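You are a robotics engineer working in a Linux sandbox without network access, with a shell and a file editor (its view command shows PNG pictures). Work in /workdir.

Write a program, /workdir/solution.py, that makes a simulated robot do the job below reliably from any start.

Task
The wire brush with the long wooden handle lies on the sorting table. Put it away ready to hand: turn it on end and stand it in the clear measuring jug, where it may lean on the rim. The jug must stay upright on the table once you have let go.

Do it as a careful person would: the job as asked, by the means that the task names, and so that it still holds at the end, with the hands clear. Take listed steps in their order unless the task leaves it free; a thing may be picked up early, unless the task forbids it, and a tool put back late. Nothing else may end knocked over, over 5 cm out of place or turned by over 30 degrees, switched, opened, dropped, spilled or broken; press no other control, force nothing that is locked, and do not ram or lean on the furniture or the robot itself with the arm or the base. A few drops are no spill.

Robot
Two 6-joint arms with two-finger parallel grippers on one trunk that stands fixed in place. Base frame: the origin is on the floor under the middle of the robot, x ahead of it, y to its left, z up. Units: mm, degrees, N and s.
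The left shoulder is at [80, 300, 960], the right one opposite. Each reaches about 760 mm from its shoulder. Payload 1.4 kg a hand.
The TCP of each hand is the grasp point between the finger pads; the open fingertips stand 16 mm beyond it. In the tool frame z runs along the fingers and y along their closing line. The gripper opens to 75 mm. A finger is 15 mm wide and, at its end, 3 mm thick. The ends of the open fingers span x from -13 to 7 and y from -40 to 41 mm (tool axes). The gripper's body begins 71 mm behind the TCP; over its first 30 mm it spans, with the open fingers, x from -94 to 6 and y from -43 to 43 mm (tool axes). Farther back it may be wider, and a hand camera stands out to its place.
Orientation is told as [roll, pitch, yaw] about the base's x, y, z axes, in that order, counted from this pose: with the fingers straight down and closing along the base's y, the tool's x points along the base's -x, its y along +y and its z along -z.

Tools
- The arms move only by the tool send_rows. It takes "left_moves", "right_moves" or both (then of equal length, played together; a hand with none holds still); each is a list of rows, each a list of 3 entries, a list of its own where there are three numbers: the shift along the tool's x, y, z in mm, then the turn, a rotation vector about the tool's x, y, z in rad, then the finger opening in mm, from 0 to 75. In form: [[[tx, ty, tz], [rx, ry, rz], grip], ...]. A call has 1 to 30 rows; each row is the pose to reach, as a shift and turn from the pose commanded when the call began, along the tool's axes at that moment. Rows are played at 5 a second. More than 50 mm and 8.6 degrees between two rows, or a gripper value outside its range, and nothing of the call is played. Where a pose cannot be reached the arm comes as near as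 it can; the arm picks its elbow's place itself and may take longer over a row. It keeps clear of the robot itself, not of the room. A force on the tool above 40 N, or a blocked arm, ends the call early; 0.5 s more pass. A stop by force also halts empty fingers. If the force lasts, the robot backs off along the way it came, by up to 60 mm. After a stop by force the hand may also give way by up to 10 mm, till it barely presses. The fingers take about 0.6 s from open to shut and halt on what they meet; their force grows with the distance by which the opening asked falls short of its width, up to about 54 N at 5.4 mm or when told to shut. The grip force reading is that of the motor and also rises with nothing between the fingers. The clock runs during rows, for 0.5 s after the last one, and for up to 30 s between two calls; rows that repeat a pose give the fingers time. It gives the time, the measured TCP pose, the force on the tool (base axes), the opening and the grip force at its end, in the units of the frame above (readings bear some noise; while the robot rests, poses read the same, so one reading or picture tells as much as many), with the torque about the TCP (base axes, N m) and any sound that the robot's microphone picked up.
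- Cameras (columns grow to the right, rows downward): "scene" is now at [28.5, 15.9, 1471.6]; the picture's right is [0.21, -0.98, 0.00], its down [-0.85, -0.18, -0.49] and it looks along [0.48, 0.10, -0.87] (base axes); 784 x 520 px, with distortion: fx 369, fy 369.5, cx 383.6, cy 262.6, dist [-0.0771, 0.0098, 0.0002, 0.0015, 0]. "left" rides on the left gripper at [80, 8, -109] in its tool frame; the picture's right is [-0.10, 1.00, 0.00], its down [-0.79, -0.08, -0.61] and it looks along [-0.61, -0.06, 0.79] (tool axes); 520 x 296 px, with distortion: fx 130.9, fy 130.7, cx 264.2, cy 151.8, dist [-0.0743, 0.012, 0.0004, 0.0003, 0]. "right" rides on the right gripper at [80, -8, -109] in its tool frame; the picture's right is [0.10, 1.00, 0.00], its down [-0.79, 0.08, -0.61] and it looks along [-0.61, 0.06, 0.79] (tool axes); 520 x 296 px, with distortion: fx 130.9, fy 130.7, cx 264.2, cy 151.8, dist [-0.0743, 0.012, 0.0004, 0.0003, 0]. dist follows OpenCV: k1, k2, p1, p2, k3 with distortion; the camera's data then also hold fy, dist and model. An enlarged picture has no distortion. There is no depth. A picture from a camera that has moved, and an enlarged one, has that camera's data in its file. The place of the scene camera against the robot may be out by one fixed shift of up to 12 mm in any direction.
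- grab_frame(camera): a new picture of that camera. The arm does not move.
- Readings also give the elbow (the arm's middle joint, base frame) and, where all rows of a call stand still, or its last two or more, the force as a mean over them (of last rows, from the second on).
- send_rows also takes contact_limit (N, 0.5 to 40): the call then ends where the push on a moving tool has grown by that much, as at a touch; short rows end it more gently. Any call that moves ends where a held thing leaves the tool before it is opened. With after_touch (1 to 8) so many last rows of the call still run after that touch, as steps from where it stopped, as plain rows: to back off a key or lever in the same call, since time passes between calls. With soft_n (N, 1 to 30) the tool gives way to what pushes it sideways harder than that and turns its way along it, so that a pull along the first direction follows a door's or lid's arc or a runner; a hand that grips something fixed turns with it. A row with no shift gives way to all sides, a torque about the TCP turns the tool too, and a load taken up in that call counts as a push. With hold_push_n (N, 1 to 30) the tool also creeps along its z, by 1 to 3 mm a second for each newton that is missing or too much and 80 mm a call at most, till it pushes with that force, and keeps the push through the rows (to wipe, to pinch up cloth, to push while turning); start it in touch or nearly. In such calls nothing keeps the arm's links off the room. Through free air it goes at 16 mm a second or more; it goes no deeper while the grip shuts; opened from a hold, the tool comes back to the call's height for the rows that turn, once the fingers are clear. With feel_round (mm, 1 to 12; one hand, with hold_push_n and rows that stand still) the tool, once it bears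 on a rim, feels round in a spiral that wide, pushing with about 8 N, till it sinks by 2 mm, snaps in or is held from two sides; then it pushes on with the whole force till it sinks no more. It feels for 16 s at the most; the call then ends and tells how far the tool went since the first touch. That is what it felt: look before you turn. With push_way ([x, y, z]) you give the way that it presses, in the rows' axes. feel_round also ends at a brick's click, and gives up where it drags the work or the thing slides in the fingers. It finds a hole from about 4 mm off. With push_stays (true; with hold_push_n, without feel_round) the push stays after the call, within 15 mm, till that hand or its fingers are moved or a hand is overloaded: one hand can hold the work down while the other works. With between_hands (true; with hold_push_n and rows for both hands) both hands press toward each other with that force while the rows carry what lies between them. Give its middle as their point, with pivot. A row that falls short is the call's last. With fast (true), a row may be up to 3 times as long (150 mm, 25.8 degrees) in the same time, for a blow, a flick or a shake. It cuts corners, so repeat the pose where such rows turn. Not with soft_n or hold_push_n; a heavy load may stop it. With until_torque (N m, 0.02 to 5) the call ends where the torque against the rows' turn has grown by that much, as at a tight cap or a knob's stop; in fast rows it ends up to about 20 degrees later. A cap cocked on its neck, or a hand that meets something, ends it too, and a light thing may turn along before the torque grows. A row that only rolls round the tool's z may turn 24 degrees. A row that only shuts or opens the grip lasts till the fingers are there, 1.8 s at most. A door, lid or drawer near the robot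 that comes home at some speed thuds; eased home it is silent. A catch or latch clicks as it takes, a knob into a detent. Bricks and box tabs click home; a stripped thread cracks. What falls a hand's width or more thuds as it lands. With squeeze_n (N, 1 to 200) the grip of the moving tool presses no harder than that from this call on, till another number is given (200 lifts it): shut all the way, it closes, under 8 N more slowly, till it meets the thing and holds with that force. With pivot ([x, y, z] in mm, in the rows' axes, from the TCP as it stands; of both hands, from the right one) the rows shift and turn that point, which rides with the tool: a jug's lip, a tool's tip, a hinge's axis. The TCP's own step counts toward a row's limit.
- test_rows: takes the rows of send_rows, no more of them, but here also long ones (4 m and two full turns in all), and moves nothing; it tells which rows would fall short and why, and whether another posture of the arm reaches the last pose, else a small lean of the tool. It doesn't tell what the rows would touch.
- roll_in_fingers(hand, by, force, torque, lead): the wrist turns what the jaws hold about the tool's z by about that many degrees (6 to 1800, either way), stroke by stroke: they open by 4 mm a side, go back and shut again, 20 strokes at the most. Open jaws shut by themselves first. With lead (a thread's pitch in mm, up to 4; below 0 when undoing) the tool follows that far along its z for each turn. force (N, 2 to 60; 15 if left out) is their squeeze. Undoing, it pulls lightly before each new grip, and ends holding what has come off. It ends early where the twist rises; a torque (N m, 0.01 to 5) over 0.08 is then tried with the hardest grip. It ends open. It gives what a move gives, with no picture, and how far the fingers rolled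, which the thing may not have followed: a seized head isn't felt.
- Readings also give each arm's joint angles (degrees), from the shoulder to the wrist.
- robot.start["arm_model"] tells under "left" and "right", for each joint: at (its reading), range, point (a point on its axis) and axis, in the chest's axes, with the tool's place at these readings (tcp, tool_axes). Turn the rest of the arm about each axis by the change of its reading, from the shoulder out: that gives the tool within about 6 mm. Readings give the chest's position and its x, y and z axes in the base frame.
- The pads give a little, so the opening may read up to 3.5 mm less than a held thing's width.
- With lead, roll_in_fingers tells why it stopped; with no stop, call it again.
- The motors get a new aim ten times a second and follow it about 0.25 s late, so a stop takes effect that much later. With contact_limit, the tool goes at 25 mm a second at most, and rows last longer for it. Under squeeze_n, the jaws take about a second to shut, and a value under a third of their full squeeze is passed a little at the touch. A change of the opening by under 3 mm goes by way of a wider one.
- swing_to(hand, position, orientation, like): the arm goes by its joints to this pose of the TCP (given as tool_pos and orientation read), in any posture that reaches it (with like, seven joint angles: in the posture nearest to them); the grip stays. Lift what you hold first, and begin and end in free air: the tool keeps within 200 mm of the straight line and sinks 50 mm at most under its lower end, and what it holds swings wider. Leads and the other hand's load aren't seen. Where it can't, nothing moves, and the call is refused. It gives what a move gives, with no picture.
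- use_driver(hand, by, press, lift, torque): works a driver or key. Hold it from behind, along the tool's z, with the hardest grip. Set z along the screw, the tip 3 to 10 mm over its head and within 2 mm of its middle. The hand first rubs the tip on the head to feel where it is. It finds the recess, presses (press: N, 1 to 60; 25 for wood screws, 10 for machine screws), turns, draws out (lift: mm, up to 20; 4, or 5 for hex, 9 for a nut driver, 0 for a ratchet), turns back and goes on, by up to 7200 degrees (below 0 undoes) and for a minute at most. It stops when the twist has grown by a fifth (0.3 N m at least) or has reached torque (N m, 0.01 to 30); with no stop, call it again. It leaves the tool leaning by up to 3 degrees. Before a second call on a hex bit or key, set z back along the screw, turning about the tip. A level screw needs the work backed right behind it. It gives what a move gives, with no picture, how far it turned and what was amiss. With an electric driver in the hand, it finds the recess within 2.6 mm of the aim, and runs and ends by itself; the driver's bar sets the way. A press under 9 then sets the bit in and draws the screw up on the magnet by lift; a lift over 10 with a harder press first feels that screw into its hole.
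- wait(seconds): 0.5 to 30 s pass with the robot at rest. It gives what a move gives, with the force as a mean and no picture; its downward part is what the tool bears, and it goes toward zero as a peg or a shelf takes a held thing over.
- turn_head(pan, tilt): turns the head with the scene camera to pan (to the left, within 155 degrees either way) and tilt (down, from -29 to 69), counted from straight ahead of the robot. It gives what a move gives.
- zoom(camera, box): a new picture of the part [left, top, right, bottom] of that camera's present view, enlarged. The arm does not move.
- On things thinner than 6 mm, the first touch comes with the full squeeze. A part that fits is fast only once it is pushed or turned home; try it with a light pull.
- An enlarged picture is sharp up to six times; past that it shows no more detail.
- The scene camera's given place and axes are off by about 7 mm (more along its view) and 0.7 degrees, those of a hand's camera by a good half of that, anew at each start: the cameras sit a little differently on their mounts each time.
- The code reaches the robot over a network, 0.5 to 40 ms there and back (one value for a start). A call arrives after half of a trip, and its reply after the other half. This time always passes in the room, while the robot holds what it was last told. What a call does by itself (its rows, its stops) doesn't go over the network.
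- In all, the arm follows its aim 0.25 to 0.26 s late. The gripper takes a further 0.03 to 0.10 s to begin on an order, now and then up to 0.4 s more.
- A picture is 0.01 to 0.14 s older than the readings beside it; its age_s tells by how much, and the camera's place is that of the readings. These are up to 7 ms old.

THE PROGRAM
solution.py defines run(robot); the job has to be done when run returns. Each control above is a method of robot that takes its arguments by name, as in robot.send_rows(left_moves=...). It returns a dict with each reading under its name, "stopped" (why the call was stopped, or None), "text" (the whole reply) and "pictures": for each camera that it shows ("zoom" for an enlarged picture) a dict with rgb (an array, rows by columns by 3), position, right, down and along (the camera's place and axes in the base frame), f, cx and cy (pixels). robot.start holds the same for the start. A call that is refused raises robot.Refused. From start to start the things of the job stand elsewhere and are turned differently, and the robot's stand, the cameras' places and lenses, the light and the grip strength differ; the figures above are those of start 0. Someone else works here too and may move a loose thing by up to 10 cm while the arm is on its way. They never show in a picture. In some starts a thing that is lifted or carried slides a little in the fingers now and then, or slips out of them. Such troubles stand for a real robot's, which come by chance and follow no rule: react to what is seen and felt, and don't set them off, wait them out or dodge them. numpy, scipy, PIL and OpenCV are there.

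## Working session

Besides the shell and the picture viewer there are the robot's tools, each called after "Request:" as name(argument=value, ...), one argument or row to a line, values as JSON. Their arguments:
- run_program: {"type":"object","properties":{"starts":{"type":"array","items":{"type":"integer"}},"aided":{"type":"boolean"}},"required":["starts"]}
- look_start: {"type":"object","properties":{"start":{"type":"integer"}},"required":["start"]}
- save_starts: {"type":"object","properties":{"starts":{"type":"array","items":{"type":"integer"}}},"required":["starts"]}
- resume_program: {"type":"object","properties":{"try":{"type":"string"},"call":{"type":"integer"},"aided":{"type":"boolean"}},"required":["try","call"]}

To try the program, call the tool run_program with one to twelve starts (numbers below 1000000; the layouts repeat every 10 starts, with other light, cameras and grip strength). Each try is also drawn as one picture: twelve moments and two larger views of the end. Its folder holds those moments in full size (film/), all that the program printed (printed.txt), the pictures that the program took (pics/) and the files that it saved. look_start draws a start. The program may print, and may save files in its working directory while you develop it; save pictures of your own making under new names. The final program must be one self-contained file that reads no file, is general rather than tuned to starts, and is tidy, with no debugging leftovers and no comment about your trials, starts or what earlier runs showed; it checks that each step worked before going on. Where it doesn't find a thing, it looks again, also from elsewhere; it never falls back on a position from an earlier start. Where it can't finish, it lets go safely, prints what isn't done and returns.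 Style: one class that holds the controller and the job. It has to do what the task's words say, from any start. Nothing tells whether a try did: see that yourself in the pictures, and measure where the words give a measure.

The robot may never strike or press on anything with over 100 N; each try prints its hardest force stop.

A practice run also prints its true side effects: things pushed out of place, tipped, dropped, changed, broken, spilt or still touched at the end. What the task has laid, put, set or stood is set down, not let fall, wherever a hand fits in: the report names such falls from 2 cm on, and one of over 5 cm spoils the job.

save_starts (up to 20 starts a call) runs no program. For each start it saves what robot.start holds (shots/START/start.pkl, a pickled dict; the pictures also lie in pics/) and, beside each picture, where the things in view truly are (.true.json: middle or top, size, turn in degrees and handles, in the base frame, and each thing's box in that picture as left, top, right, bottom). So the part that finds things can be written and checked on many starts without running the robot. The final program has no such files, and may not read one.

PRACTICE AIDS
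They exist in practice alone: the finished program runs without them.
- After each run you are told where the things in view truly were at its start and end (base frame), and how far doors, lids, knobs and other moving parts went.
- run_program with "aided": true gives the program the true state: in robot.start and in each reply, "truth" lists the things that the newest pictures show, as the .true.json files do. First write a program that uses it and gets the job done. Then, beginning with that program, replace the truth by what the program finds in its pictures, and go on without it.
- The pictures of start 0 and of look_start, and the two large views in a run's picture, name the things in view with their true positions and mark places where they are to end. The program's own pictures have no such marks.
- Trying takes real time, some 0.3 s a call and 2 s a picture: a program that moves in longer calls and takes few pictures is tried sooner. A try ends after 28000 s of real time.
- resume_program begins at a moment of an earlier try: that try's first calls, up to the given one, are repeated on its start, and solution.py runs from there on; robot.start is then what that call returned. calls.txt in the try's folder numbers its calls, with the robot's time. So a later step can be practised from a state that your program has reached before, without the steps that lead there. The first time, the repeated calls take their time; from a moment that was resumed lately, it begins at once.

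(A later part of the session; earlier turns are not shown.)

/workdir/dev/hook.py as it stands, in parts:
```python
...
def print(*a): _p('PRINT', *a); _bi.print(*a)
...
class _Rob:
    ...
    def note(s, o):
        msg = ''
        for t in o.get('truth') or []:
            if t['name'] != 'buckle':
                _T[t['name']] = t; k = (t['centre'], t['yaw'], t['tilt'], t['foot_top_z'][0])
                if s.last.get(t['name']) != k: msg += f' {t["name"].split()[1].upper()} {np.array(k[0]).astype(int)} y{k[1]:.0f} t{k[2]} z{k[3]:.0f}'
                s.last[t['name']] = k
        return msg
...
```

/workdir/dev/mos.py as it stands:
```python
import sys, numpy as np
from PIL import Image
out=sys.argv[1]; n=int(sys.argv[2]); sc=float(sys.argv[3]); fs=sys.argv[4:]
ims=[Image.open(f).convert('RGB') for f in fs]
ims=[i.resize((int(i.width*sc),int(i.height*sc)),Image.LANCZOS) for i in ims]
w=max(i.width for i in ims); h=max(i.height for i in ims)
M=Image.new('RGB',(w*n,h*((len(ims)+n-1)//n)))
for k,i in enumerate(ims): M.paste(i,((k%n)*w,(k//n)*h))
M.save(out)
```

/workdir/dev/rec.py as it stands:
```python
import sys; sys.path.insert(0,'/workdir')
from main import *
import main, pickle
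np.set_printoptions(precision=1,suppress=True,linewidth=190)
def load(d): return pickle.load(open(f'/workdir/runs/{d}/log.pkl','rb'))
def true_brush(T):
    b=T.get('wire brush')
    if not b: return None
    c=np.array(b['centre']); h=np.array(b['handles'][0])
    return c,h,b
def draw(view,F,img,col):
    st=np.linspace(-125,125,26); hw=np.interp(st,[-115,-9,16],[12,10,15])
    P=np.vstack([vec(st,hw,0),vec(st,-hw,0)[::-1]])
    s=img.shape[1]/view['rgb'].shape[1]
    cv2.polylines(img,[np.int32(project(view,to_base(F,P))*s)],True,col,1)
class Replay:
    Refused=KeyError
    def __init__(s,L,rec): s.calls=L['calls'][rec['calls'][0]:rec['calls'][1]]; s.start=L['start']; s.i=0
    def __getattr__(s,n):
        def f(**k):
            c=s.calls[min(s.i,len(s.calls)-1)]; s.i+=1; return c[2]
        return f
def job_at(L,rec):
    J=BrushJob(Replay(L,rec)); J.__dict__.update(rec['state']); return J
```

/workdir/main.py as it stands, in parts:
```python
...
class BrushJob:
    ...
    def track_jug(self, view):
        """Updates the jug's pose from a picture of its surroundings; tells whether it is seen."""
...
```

```bash
cd /workdir && sed -i "s/if t\['name'\] != 'buckle':/if t['name'] in ('wire brush', 'measuring jug'):/" dev/hook.py && cat > dev/sl.sh <<'E'
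# short log: drop the routine jug lines
grep -v "^track_jug.*True\|^find_jug\|^find_standing\|^survey" /workdir/runs/$1/log.txt | sed 's/  */ /g; s/\[ /[/g; s/ ([0-9.]*s)//' | cut -c1-${2:-150}
E
sh dev/sl.sh 006_start22 | sed -n '1,75p'
```

```text
 #1 t3.3 l n12 [288 478 1029] F[3 0 1] g64.0 
 #2 t6.8 r n13 [287 -478 1030] F[-1 2 -2] g64.0 
find_lying_brush #6 [604.4 -257.4] 59 err c [-8.6 -2.4 0. ] h [-8.1 -2.3 0. ] (33.0, 0.0) [0.97, 0.89, 0.8, 0.67]
choose_grasp #6 right at [-85. 0. -4.] z [5. 0. -8.7] x [8.7 -0. 5. ] serves True q [-17. 58.8 82.2 30.8 29. 106.5] room [250.9 26.6]
pick
 #7 t14.2 r n18 [560 -330 898] F[-6 1 0] g64.0 
brush_below #8 err c [-2.8 -19.1 -3.4] h [-6.6 -15.9 -1.8] [(0.77, 0.77, 1.0)]
 #10 t15.6 r n3 [561 -342 896] F[8 -4 0] g64.0 
 #12 t18.1 r n8 [560 -343 803] F[1 -1 1] g64.0 BRUSH [672 -255 740] y65 t0 z720 
 #13 zoom BRUSH [674 -255 740] y65 t0 z720
 #14 grab_frame BRUSH [710 -256 740] y73 t0 z720
brush_below #14 None [(0.98, 0.94, 1.0), (0.3, 0.22, 0.68)]
PRINT Setback: the brush is no longer where it was.
 #15 t20.1 r n5 [559 -343 847] F[0 1 -2] g64.0 
 #16 t24.6 r n18 [289 -478 1031] F[4 0 1] g64.0 
find_lying_brush #20 [701. -258.] 73 err c [-9. -2. 0.] h [-7.9 -2.8 0. ] (33.0, 0.0) [0.99, 0.87, 0.8, 0.65]
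choose_grasp #20 right at [40. -2.5 -3.2] z [5. -5.3 -6.8] x [-8.7 -3.1 -3.9] serves False q [6.9 71.1 59.2 4.4 14.2 -71. ] room [170. 11.3]
pick
 #21 t32.9 r n24 [715 -219 902] F[-9 0 0] g64.0 TRAY [969 -135 747] y-135 t0 z720 
brush_below #22 err c [-1.2 12.6 11.9] h [-6.6 13.6 8.3] [(0.62, 0.69, 0.7)]
 #24 t34.5 r n4 [726 -208 900] F[-11 -1 -2] g64.0 
 #26 t37.0 r n8 [726 -207 807] F[0 0 1] g64.0 
brush_below #28 err c [0.1 22. 6.6] h [-5.1 23. 3.9] [(1.0, 0.92, 0.93), (0.7, 0.8, 0.68)]
 #29 t39.2 r n6 [753 -194 801] F[-1 0 5] g63.8 BRUSH [729 -250 740] y72 t0 z720 
PRINT Setback: the right arm fell short of its goal.
 #30 t41.0 r n6 [726 -198 797] F[-7 -2 -2] g64.0 BRUSH [719 -252 740] y75 t0 z720 
 #31 t47.3 r n27 [288 -479 1030] F[4 -2 2] g64.0 
find_lying_brush #35 [710.6 -253.9] 75 err c [-8.4 -1.9 0. ] h [-7.9 -2.3 0. ] (33.0, 0.0) [0.98, 0.86, 0.8, 0.64]
choose_grasp #35 right at [-70. -1.7 -3.6] z [6.4 -3.2 -6.9] x [-7.7 -2.7 -5.8] serves False q [-7.8 76.6 42.4 31. 36.7 -82. ] room [230.7 17.6]
pick
 #36 t55.5 r n21 [682 -320 902] F[3 0 1] g64.0 
brush_below #37 err c [9. 6.9 1.9] h [4.7 7.5 -0.4] [(0.79, 0.79, 1.0)]
 #39 t56.9 r n3 [690 -310 895] F[0 -1 0] g64.0 
 #41 t59.4 r n8 [708 -312 809] F[2 0 1] g64.0 
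brush_below #43 err c [8.2 10.9 5.3] h [3.4 11.9 4.7] [(0.99, 0.92, 1.0), (0.8, 0.81, 1.0)]
 #44 t61.7 r n6 [708 -307 753] F[-3 0 3] g64.0 
 #45 t62.8 r n3 [708 -309 755] F[5 0 0] g64.0 
 #46 t63.9 r n3 [707 -307 754] F[9 -3 2] g64.0 
 #47 t65.6 r n4 [703 -306 748] F[-6 0 1] g20.0 BRUSH [719 -251 740] y74 t0 z720 
 #48 t67.6 r n7 [694 -307 788] F[-1 0 -3] g20.0 BRUSH [708 -251 778] y74 t3 z755 
lay_down
 #49 t72.3 r n16 [625 46 871] F[-7 -4 -3] g20.0 BRUSH [604 89 849] y113 t13 z811 
 #50 t76.0 r n16 [321 229 807] F[9 11 -2] g20.0 BRUSH [279 241 792] y152 t3 z770 
 #51 t79.0 r n12 [320 237 751] F[1 0 2] g20.0 BRUSH [279 249 740] y153 t1 z719 
 #52 t80.7 r n4 [325 248 759] F[3 4 2] g63.8 BRUSH [278 250 740] y153 t0 z720 
 #53 t82.8 r n8 [319 236 833] F[0 -1 -2] g64.0 
 #54 t87.9 r n21 [557 -127 1052] F[10 1 4] g64.0 
 #55 t92.6 r n21 [289 -479 1030] F[-1 0 0] g64.0 
find_lying_brush #59 [295.1 262.2] 153 err c [17.1 12.2 0. ] h [16.8 12.6 0. ] (33.0, 0.0) [0.8, 0.54, 0.51, 0.49]
choose_grasp #59 left at [-70. 0. -4.] z [3.4 0. -9.4] x [9.4 -0. 3.4] serves True q [-16.5 53. 89.9 56.8 3.6 9.9] room [95.5 26.5]
pick
 #60 t98.9 l n14 [357 230 898] F[-4 1 0] g64.0 
brush_below #61 err c [-8.9 2.2 3.6] h [-8.1 4.6 2.6] [(0.66, 0.67, 0.95)]
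 #63 t100.5 l n4 [332 222 897] F[5 -1 0] g64.0 
 #65 t103.0 l n8 [331 222 802] F[0 1 1] g64.0 
brush_below #67 err c [-1.9 -2.5 -5.4] h [-0.8 -0. -7.3] [(0.81, 0.79, 1.0), (0.7, 0.75, 0.84)]
 #68 t105.2 l n6 [340 217 748] F[-2 2 1] g64.0 
 #69 t106.7 l n4 [341 216 748] F[-2 1 1] g20.0 BRUSH [277 248 740] y152 t0 z720 
 #70 t108.6 l n7 [344 214 807] F[0 0 -3] g20.0 BRUSH [281 246 797] y152 t1 z774 
stand_in_jug
 #71 t114.7 l n25 [372 -20 1124] F[4 -1 2] g20.0 BRUSH [372 -22 1060] y68 t87 z926 
 #72 t115.8 l n3 [372 -20 1109] F[4 -1 1] g20.0 BRUSH [371 -21 1045] y70 t87 z910 
 #73 t116.9 l n3 [377 -21 1114] F[-5 2 -6] g20.0 BRUSH [374 -24 1050] y72 t87 z916 
brush_in_hand #74 err c [-2.3 -2.9 -8.8] h [-2.5 -2. -9.5] [(0.86, 0.83, 0.7)] nominal err c [3.7 -4.2 -5.9] h [8.8 -0.7 -6.6]
 #75 t118.5 l n3 [385 -18 1108] F[0 0 0] g20.0 BRUSH [376 -24 1044] y147 t87 z910 
 #76 t119.7 l n3 [385 -20 1118] F[-2 3 -4] g20.0 BRUSH [378 -24 1054] y148 t87 z920 
brush_in_hand #77 err c [2. -3.2 -7. ] h [3.8 -2.9 -6.6] [(0.86, 0.83, 0.68)] nominal err c [3.5 -6. -5.6] h [7.3 -2.6 -5.7]
 #78 t121.3 l n3 [377 -19 1110] F[3 -2 0] g20.0 BRUSH [373 -24 1046] y115 t89 z913 
 #79 t122.4 l n3 [379 -22 1116] F[-2 1 -3] g20.0 BRUSH [374 -26 1052] y117 t88 z919 
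brush_in_hand #80 err c [2.8 -3.6 -7. ] h [4.3 -2.8 -7.7] [(0.85, 0.82, 0.68)] nominal err c [3.9 -6.2 -5.5] h [7.9 -2.5 -6.6]
 #81 t126.1 l n13 [376 -21 951] F[0 1 1] g20.0 BRUSH [372 -25 888] y117 t88 z755 
 #82 t129.2 l n13 [379 -23 919] F[0 1 2] g20.0 BRUSH [376 -28 857] y69 t89 z724 
 #83 t130.7 l n4 [378 -23 918] F[0 0 1] g63.7 BRUSH [379 -34 856] y113 t87 z722 
 #84 t133.0 l n9 [365 10 955] F[2 -3 0] g63.7 
 #85 t135.3 l n9 [366 11 1066] F[0 0 -1] g63.7 
```

```bash
cd /workdir && sh dev/sl.sh 006_start30 | sed -n '1,85p'; for s in 26 29; do echo == $s; sh dev/sl.sh 006_start$s | grep -B9 slipped;sh dev/sl.sh 006_start$s | grep choose; done
```

```text
 #1 t3.4 l n13 [288 479 1029] F[2 0 1] g63.9 
 #2 t6.8 r n13 [288 -478 1029] F[2 -1 0] g63.9 
find_lying_brush #6 [720.4 -143.8] -4 err c [9.4 -4.8 0. ] h [8.7 -5.9 0. ] (33.0, 0.0) [0.88, 0.56, 0.56, 0.53]
choose_grasp #6 right at [-40. 0.8 -3.9] z [6.4 1.6 -7.5] x [-7.7 1.3 -6.3] serves False q [13.8 73.3 48.7 16.6 -2.9 21.5] room [28.5 24.1]
pick
 #7 t16.3 r n25 [673 -140 900] F[-2 -1 0] g63.9 
brush_below #8 err c [23.8 9.1 4.8] h [22.8 7.3 3.3] [(0.75, 0.8, 0.84)]
 #10 t17.7 r n3 [673 -131 897] F[-9 -1 -1] g63.9 
 #12 t20.2 r n8 [687 -127 807] F[-8 -2 0] g63.9 
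brush_below #14 err c [6.5 5.9 8.3] h [5.1 3.9 4.6] [(0.87, 0.89, 0.75), (0.72, 0.75, 0.91)]
 #15 t22.4 r n6 [678 -128 751] F[8 2 2] g63.9 
 #16 t23.5 r n3 [678 -131 752] F[2 1 0] g63.9 
 #17 t24.6 r n3 [678 -128 751] F[6 2 3] g63.9 
 #18 t26.4 r n4 [678 -129 748] F[2 0 3] g18.4 BRUSH [713 -138 740] y-6 t1 z718 
 #19 t28.3 r n7 [666 -131 793] F[3 0 -4] g18.0 BRUSH [700 -139 780] y-6 t6 z749 
lay_down
 #20 t33.0 r n17 [632 25 965] F[13 7 0] g17.7 BRUSH [665 31 953] y19 t7 z923 
 #21 t36.7 r n16 [407 208 810] F[0 1 0] g17.7 BRUSH [439 218 794] y44 t14 z748 
 #22 t39.6 r n12 [418 224 766] F[0 0 2] g17.7 BRUSH [451 235 754] y44 t11 z719 
 #23 t41.3 r n4 [414 218 754] F[0 -1 2] g63.6 BRUSH [437 236 740] y32 t0 z720 
 #24 t43.5 r n8 [409 213 839] F[2 3 -2] g63.6 BRUSH [437 235 740] y33 t0 z720 
 #25 t48.4 r n20 [566 -150 1077] F[0 0 -1] g63.6 
 #26 t52.7 r n19 [288 -478 1029] F[4 -1 3] g63.6 
find_lying_brush #30 [439.7 242.1] 33 err c [2.7 7.1 0. ] h [2.8 6.9 0. ] (33.0, 0.0) [0.9, 0.73, 0.52, 0.47]
choose_grasp #30 left at [-85. 0. -4.] z [5. 0. -8.7] x [8.7 -0. 5. ] serves True q [-39.4 33.5 139.7 -3.2 28.4 110.3] room [122.8 26.6]
pick
 #31 t59.0 l n16 [366 366 950] F[2 0 0] g63.9 
 #32 t62.5 l n15 [367 195 896] F[1 0 1] g63.9 
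brush_below #33 err c [-7.4 0.5 -0.2] h [-5.9 -1.1 1.8] [(0.68, 0.68, 1.0)]
 #35 t64.0 l n3 [358 188 896] F[-2 3 0] g63.9 
 #37 t66.5 l n8 [357 188 802] F[-1 -1 2] g63.9 
brush_below #39 err c [-7. 6.4 -0.7] h [-5.6 4.7 0.3] [(0.75, 0.79, 0.86), (0.53, 0.0, 0.0)]
 #40 t68.8 l n6 [357 193 746] F[0 -1 2] g63.9 
 #41 t69.9 l n3 [361 193 750] F[0 0 -3] g63.9 
 #42 t71.7 l n4 [361 192 750] F[0 0 0] g21.4 BRUSH [437 235 741] y32 t1 z720 
 #43 t73.8 l n7 [361 191 814] F[0 0 0] g0.0 BRUSH [433 236 740] y33 t0 z720 {'stopped': 'stopped in row 7 (left hand): the held thing left the tool; t
PRINT Setback: the brush slipped out of the fingers.
 #44 t75.5 l n4 [360 191 814] F[0 0 0] g63.6 
 #45 t77.0 l n5 [360 192 849] F[0 0 -2] g63.6 
 #46 t81.2 l n16 [364 367 949] F[-3 0 -4] g63.6 
 #47 t84.7 l n15 [289 479 1030] F[-2 -1 -5] g63.6 
find_lying_brush #51 [435.7 242.4] 33 err c [2.7 6.4 0. ] h [2.7 7.5 0. ] (33.0, 0.0) [0.9, 0.72, 0.52, 0.47]
choose_grasp #51 left at [-85. 0. -4.] z [5. 0. -8.7] x [8.7 -0. 5. ] serves True q [-39.9 33.2 140.6 -3.6 28.5 110. ] room [127.2 26.6]
pick
 #52 t91.5 l n16 [364 366 950] F[-2 1 0] g63.6 
 #53 t95.0 l n15 [363 196 895] F[1 1 0] g63.6 
brush_below #54 err c [-7.3 -0.6 -0.4] h [-6.2 -0.9 0.8] [(0.69, 0.69, 1.0)]
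 #56 t96.4 l n3 [354 189 895] F[-1 3 0] g63.6 
 #58 t99.0 l n8 [353 188 801] F[0 0 2] g63.6 
brush_below #60 err c [-7.3 4.8 -0.3] h [-6.3 4.2 -0.2] [(0.74, 0.79, 0.86), (0.54, 0.0, 0.0)]
 #61 t101.3 l n6 [353 195 746] F[0 0 1] g63.6 
 #62 t102.4 l n3 [357 192 750] F[0 0 -1] g63.6 
 #63 t104.2 l n4 [357 192 750] F[0 0 0] g21.4 
 #64 t106.1 l n7 [353 193 811] F[0 0 -5] g21.4 BRUSH [428 237 799] y32 t1 z777 
stand_in_jug
 #65 t112.1 l n25 [492 -5 1135] F[-6 4 -7] g21.1 BRUSH [514 -18 1050] y-16 t95 z915 
 #66 t113.3 l n3 [491 -5 1117] F[5 -3 2] g21.1 BRUSH [512 -17 1031] y-15 t94 z897 
 #67 t114.4 l n3 [492 -6 1131] F[-5 3 -4] g21.1 BRUSH [514 -19 1046] y-18 t95 z911 
brush_in_hand #68 err c [-0.3 3.9 1.1] h [-5.8 5.7 -0. ] [(0.92, 0.92, 0.7)] nominal err c [-17.5 7.5 0. ] h [-8.2 4.2 2.5]
PRINT Setback: the jug is out of reach with this grasp.
lay_down
 #69 t121.2 l n24 [335 256 812] F[0 0 0] g21.1 BRUSH [275 299 785] y147 t9 z744 
 #70 t124.1 l n12 [324 262 755] F[-3 0 3] g21.1 BRUSH [261 308 741] y147 t1 z720 
 #71 t125.8 l n4 [335 259 745] F[-2 1 1] g63.6 BRUSH [261 308 740] y147 t0 z720 
 #72 t128.2 l n9 [334 260 850] F[0 0 -2] g63.6 
 #73 t132.1 l n15 [290 480 1030] F[3 1 3] g63.6 
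find_lying_brush #78 [267.7 313.2] 148 err c [6.7 5.2 0. ] h [7. 5.8 0. ] (33.0, 0.0) [0.78, 0.58, 0.53, 0.53]
choose_grasp #78 left at [-70. 0. -4.] z [3.4 0. -9.4] x [9.4 -0. 3.4] serves True q [-12.3 45.9 104.6 48.4 6.7 18.7] room [91.6 26.5]
pick
 #79 t138.8 l n15 [327 276 898] F[-6 1 -1] g63.6 
brush_below #80 err c [-7. -11.7 1. ] h [-5.6 -9.8 -0.3] [(0.68, 0.68, 1.0)]
 #82 t140.4 l n4 [316 260 898] F[4 0 0] g63.6 
 #84 t143.0 l n8 [313 261 802] F[0 0 1] g63.6 BRUSH [226 346 740] y147 t0 z720 
brush_below #86 err c [-12. -12.2 -1.3] h [-10.3 -9.5 -1.6] [(0.79, 0.84, 0.84), (0.65, 0.77, 0.61)]
PRINT Setback: the brush is no longer where it was.
 #87 t145.1 l n5 [313 260 851] F[2 0 -2] g63.6 
 #88 t149.1 l n15 [288 478 1030] F[0 -1 -3] g63.6 
find_lying_brush #93 [232.3 351.6] 148 err c [6.3 5.6 0. ] h [6.7 6.2 0. ] (33.0, 0.0) [0.71, 0.62, 0.61, 0.53]
choose_grasp #93 left at [-70. 0. -4.] z [3.4 0. -9.4] x [9.4 -0. 3.4] serves True q [-6.8 39.9 117.1 41.2 8.4 23.9] room [143.3 26.5]
pick
 #94 t155.8 l n15 [289 314 898] F[0 0 2] g63.6 
brush_below #95 err c [13.7 -24.5 -3.4] h [14.9 -22.4 -3. ] [(0.61, 0.61, 1.0)]
 #97 t157.3 l n4 [299 287 898] F[-3 1 0] g63.6 
 #99 t159.8 l n8 [299 287 802] F[0 0 4] g63.6 
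brush_below #101 err c [-11.2 -10.4 1.2] h [-9.4 -7.6 0.4] [(0.75, 0.86, 0.7), (0.69, 0.78, 0.73)]
== 26
pick
 #41 t67.3 r n22 [553 -305 892] F[-7 0 -1] g64.3 
brush_below #42 err c [-1.8 6.8 -1.8] h [-4.1 7. -2.9] [(0.76, 0.83, 0.82)]
 #44 t68.7 r n3 [555 -305 898] F[-8 -1 -2] g64.3 
 #46 t71.2 r n8 [560 -304 803] F[3 0 1] g64.3 
brush_below #48 err c [-0.8 13.5 -3.6] h [-3.9 13.9 -6.3] [(0.8, 0.9, 0.61), (0.73, 0.83, 0.75)]
 #49 t73.5 r n6 [561 -299 750] F[0 0 1] g64.3 
 #50 t75.2 r n4 [561 -299 747] F[-5 -1 1] g20.4 BRUSH [559 -365 740] y-91 t1 z719 
 #51 t77.1 r n7 [559 -296 810] F[0 0 -2] g0.0 BRUSH [513 -356 740] y-87 t147 z714 
PRINT Setback: the brush slipped out of the fingers.
choose_grasp #6 right at [70. 0. -4.] z [0. 0. -10.] x [10. -0. 0.] serves False q [14.2 65.2 57.5 57.4 0. -3.9] room [197.2 27. ]
choose_grasp #20 right at [40. 0. -4.] z [-1.7 0. -9.8] x [9.8 -0. -1.7] serves False q [21.2 67.8 51.3 50.9 0.3 -1.5] room [124.6 27.6]
choose_grasp #40 right at [-55. 0. -4.] z [0. 0. -10.] x [10. -0. 0.] serves True q [4.4 69.8 48.2 62. 0. -82.6] room [296.9 27. ]
choose_grasp #58 right at [-70. 0. 9.] z [0. 0. -10.] x [10. -0. 0.] serves True q [8.1 52.3 86.7 41.1 0. -83.7] room [284.3 14. ]
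== 29
brush_below #8 err c [28.4 -27.6 -2.5] h [28.8 -29. -4.5] [(0.83, 0.86, 0.91)]
 #10 t18.8 l n3 [609 4 889] F[-11 5 -1] g64.0 
 #12 t21.3 l n8 [625 -3 810] F[-4 2 1] g64.0 
 #13 t22.4 l n3 [626 -4 805] F[-3 1 1] g64.0 
 #14 t23.6 l n3 [626 -4 803] F[2 0 0] g64.0 
brush_below #16 err c [8.6 -12.3 2.5] h [8.5 -13.4 3.8] [(0.86, 0.86, 1.0), (0.75, 0.78, 0.91)]
 #17 t25.9 l n6 [620 6 749] F[8 -4 0] g64.0 
 #18 t27.6 l n4 [623 6 748] F[4 -2 1] g29.2 BRUSH [646 -4 741] y149 t4 z720 
 #19 t29.6 l n7 [617 9 809] F[-1 0 -2] g0.0 BRUSH [660 11 737] y168 t81 z718 
PRINT Setback: the brush slipped out of the fingers.
choose_grasp #6 left at [40. 0.8 -3.9] z [-6.4 1.6 -7.5] x [7.7 1.3 -6.3] serves False q [-24.2 73.4 48.2 18.7 -13. -3.1] room [33.7 24.1]
```

```bash
cd /workdir
cd dev && sed -i '/matplotlib/,$d' lag.py && python lag.py 006; python - <<'E'
from rec import *
L=load('006_start22')
for i in (25,28,29):
    n,k,o,T=L['calls'][i]; print(i+1,np.array(o['right_joint angles']),o['right_orientation'],o['right_ft_torque'],np.array(k['right_moves'][-1][0]),np.degrees(k['right_moves'][-1][1]))
print(L['calls'][28][2]['text'][-300:])
E
ls ../runs/006_start22/film; python mos.py /tmp/v.png 2 1 ../runs/006_start22/film/*0[34]*
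```

```text
20r -0.01±0.00 -0.32±0.00 | 0.39±0.81 -0.92±0.61 | 0.64±0.00  0.38±1.44 | 0.11±0.19 -0.14±0.47 |    -      -0.15±0.00 |-0.05±0.00     -      |
22l  0.29±0.06 -0.14±0.04 | 0.39±0.21 -0.79±0.17 | 0.07±0.19 -0.70±0.44 | 0.45±0.99 -1.11±0.66 | 0.12±0.00 -0.26±0.07 | 0.34±0.00 -0.28±0.11 |
22r  0.12±0.11 -0.24±0.10 | 1.21±0.64 -0.78±0.49 | 0.17±0.33 -0.41±0.75 | 0.19±0.39  0.37±1.09 | 0.93±0.56 -0.27±0.12 | 0.27±0.12 -0.48±0.08 |
25r  0.29±0.02 -0.27±0.04 | 0.90±0.33 -0.97±0.48 | 0.11±0.27 -0.67±0.26 |-0.01±0.46 -0.21±0.27 | 1.82±0.00 -0.14±0.00 | 0.42±0.17 -0.46±0.07 |
26r  0.17±0.07 -0.33±0.12 | 0.76±0.25 -0.98±0.48 | 0.05±0.64 -0.70±0.78 | 0.10±0.53 -0.76±0.68 | 0.35±0.15 -0.20±0.21 | 0.12±0.11 -0.34±0.12 |
28r  0.22±0.06 -0.11±0.11 | 0.75±0.30 -0.72±0.46 |-0.40±0.61 -1.00±0.49 | 0.28±1.05 -1.00±0.82 | 0.53±0.18 -0.48±0.27 | 0.53±0.13 -0.27±0.36 |
29l  0.64±0.00 -0.08±0.00 | 0.88±0.07 -0.70±0.07 | 0.74±0.00 -1.14±0.51 | 0.74±0.30 -0.30±0.30 |    -      -0.35±0.00 |    -          -      |
30l  0.25±0.15 -0.29±0.12 | 0.28±0.20 -1.01±0.45 | 0.36±0.28 -0.67±0.37 | 0.31±1.11 -0.98±1.07 | 0.41±0.23 -0.52±0.25 | 0.27±0.15 -0.35±0.16 |
30r  0.12±0.09 -0.26±0.01 | 0.89±0.61 -1.06±0.60 | 0.41±0.32 -0.13±0.30 | 0.03±0.55 -0.21±1.09 |    -          -      | 0.35±0.00 -0.24±0.00 |
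26 [  9.1  68.3   0.   51.3  13.9  81.1 -65.6] [-42.2, -23.4, 87.6] [-0.04, 0.07, 0.06] [38.9 60.7 67.2] [ 0.1 -0.  -0. ]
29 [ 10.   73.5   0.   47.9   4.3  81.9 -65.5] [-50.7, -24.3, 91.3] [0.01, 0.08, 0.03] [ 9.6 29.2 39.5] [ 0.7 -0.5 -0.3]
30 [ 10.   70.4   0.   49.1  14.5  81.9 -65.5] [-41.7, -22.8, 87.8] [0.0, -0.09, 0.05] [-24.8 -39.2 -41.5] [ 0.4 -0.2 -0.1]
.0
right_joint angles: [10.0, 73.5, 0.0, 47.9, 4.3, 81.9, -65.5]
right_elbow: [328.9, -253.0, 1035.0]
right joints allow a turn about the tool's z of: [180.0, -50.0]
chest position: [-0.2, 0.0, 960.0]
chest axes: [[1.0, 0.0, 0.0001], [0.0, 1.0, 0.0], [-0.0001, 0.0, 1.0]]
head pan, tilt: [-3.0, 53.0]
00_0s.png
01_8s.png
02_20s.png
03_39s.png
04_47s.png
05_62s.png
06_76s.png
07_88s.png
08_99s.png
09_121s.png
10_141s.png
11_142s.png
```

```bash
cd /workdir/dev && python - <<'E'
from rec import *
a=cv2.imread('../runs/006_start22/film/03_39s.png'); print(a.shape)
L=load('006_start22')
b=L['calls'][27][2]['pictures']['right']['rgb'][...,::-1]
c=cv2.resize(a[40:280,380:680],None,fx=2.5,fy=2.5)
b=cv2.resize(b,(750,427)); cv2.imwrite('/tmp/v.png',np.hstack([c,np.vstack([b,np.zeros((173,750,3),np.uint8)])]))
E
```

```text
(400, 640, 3)
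```

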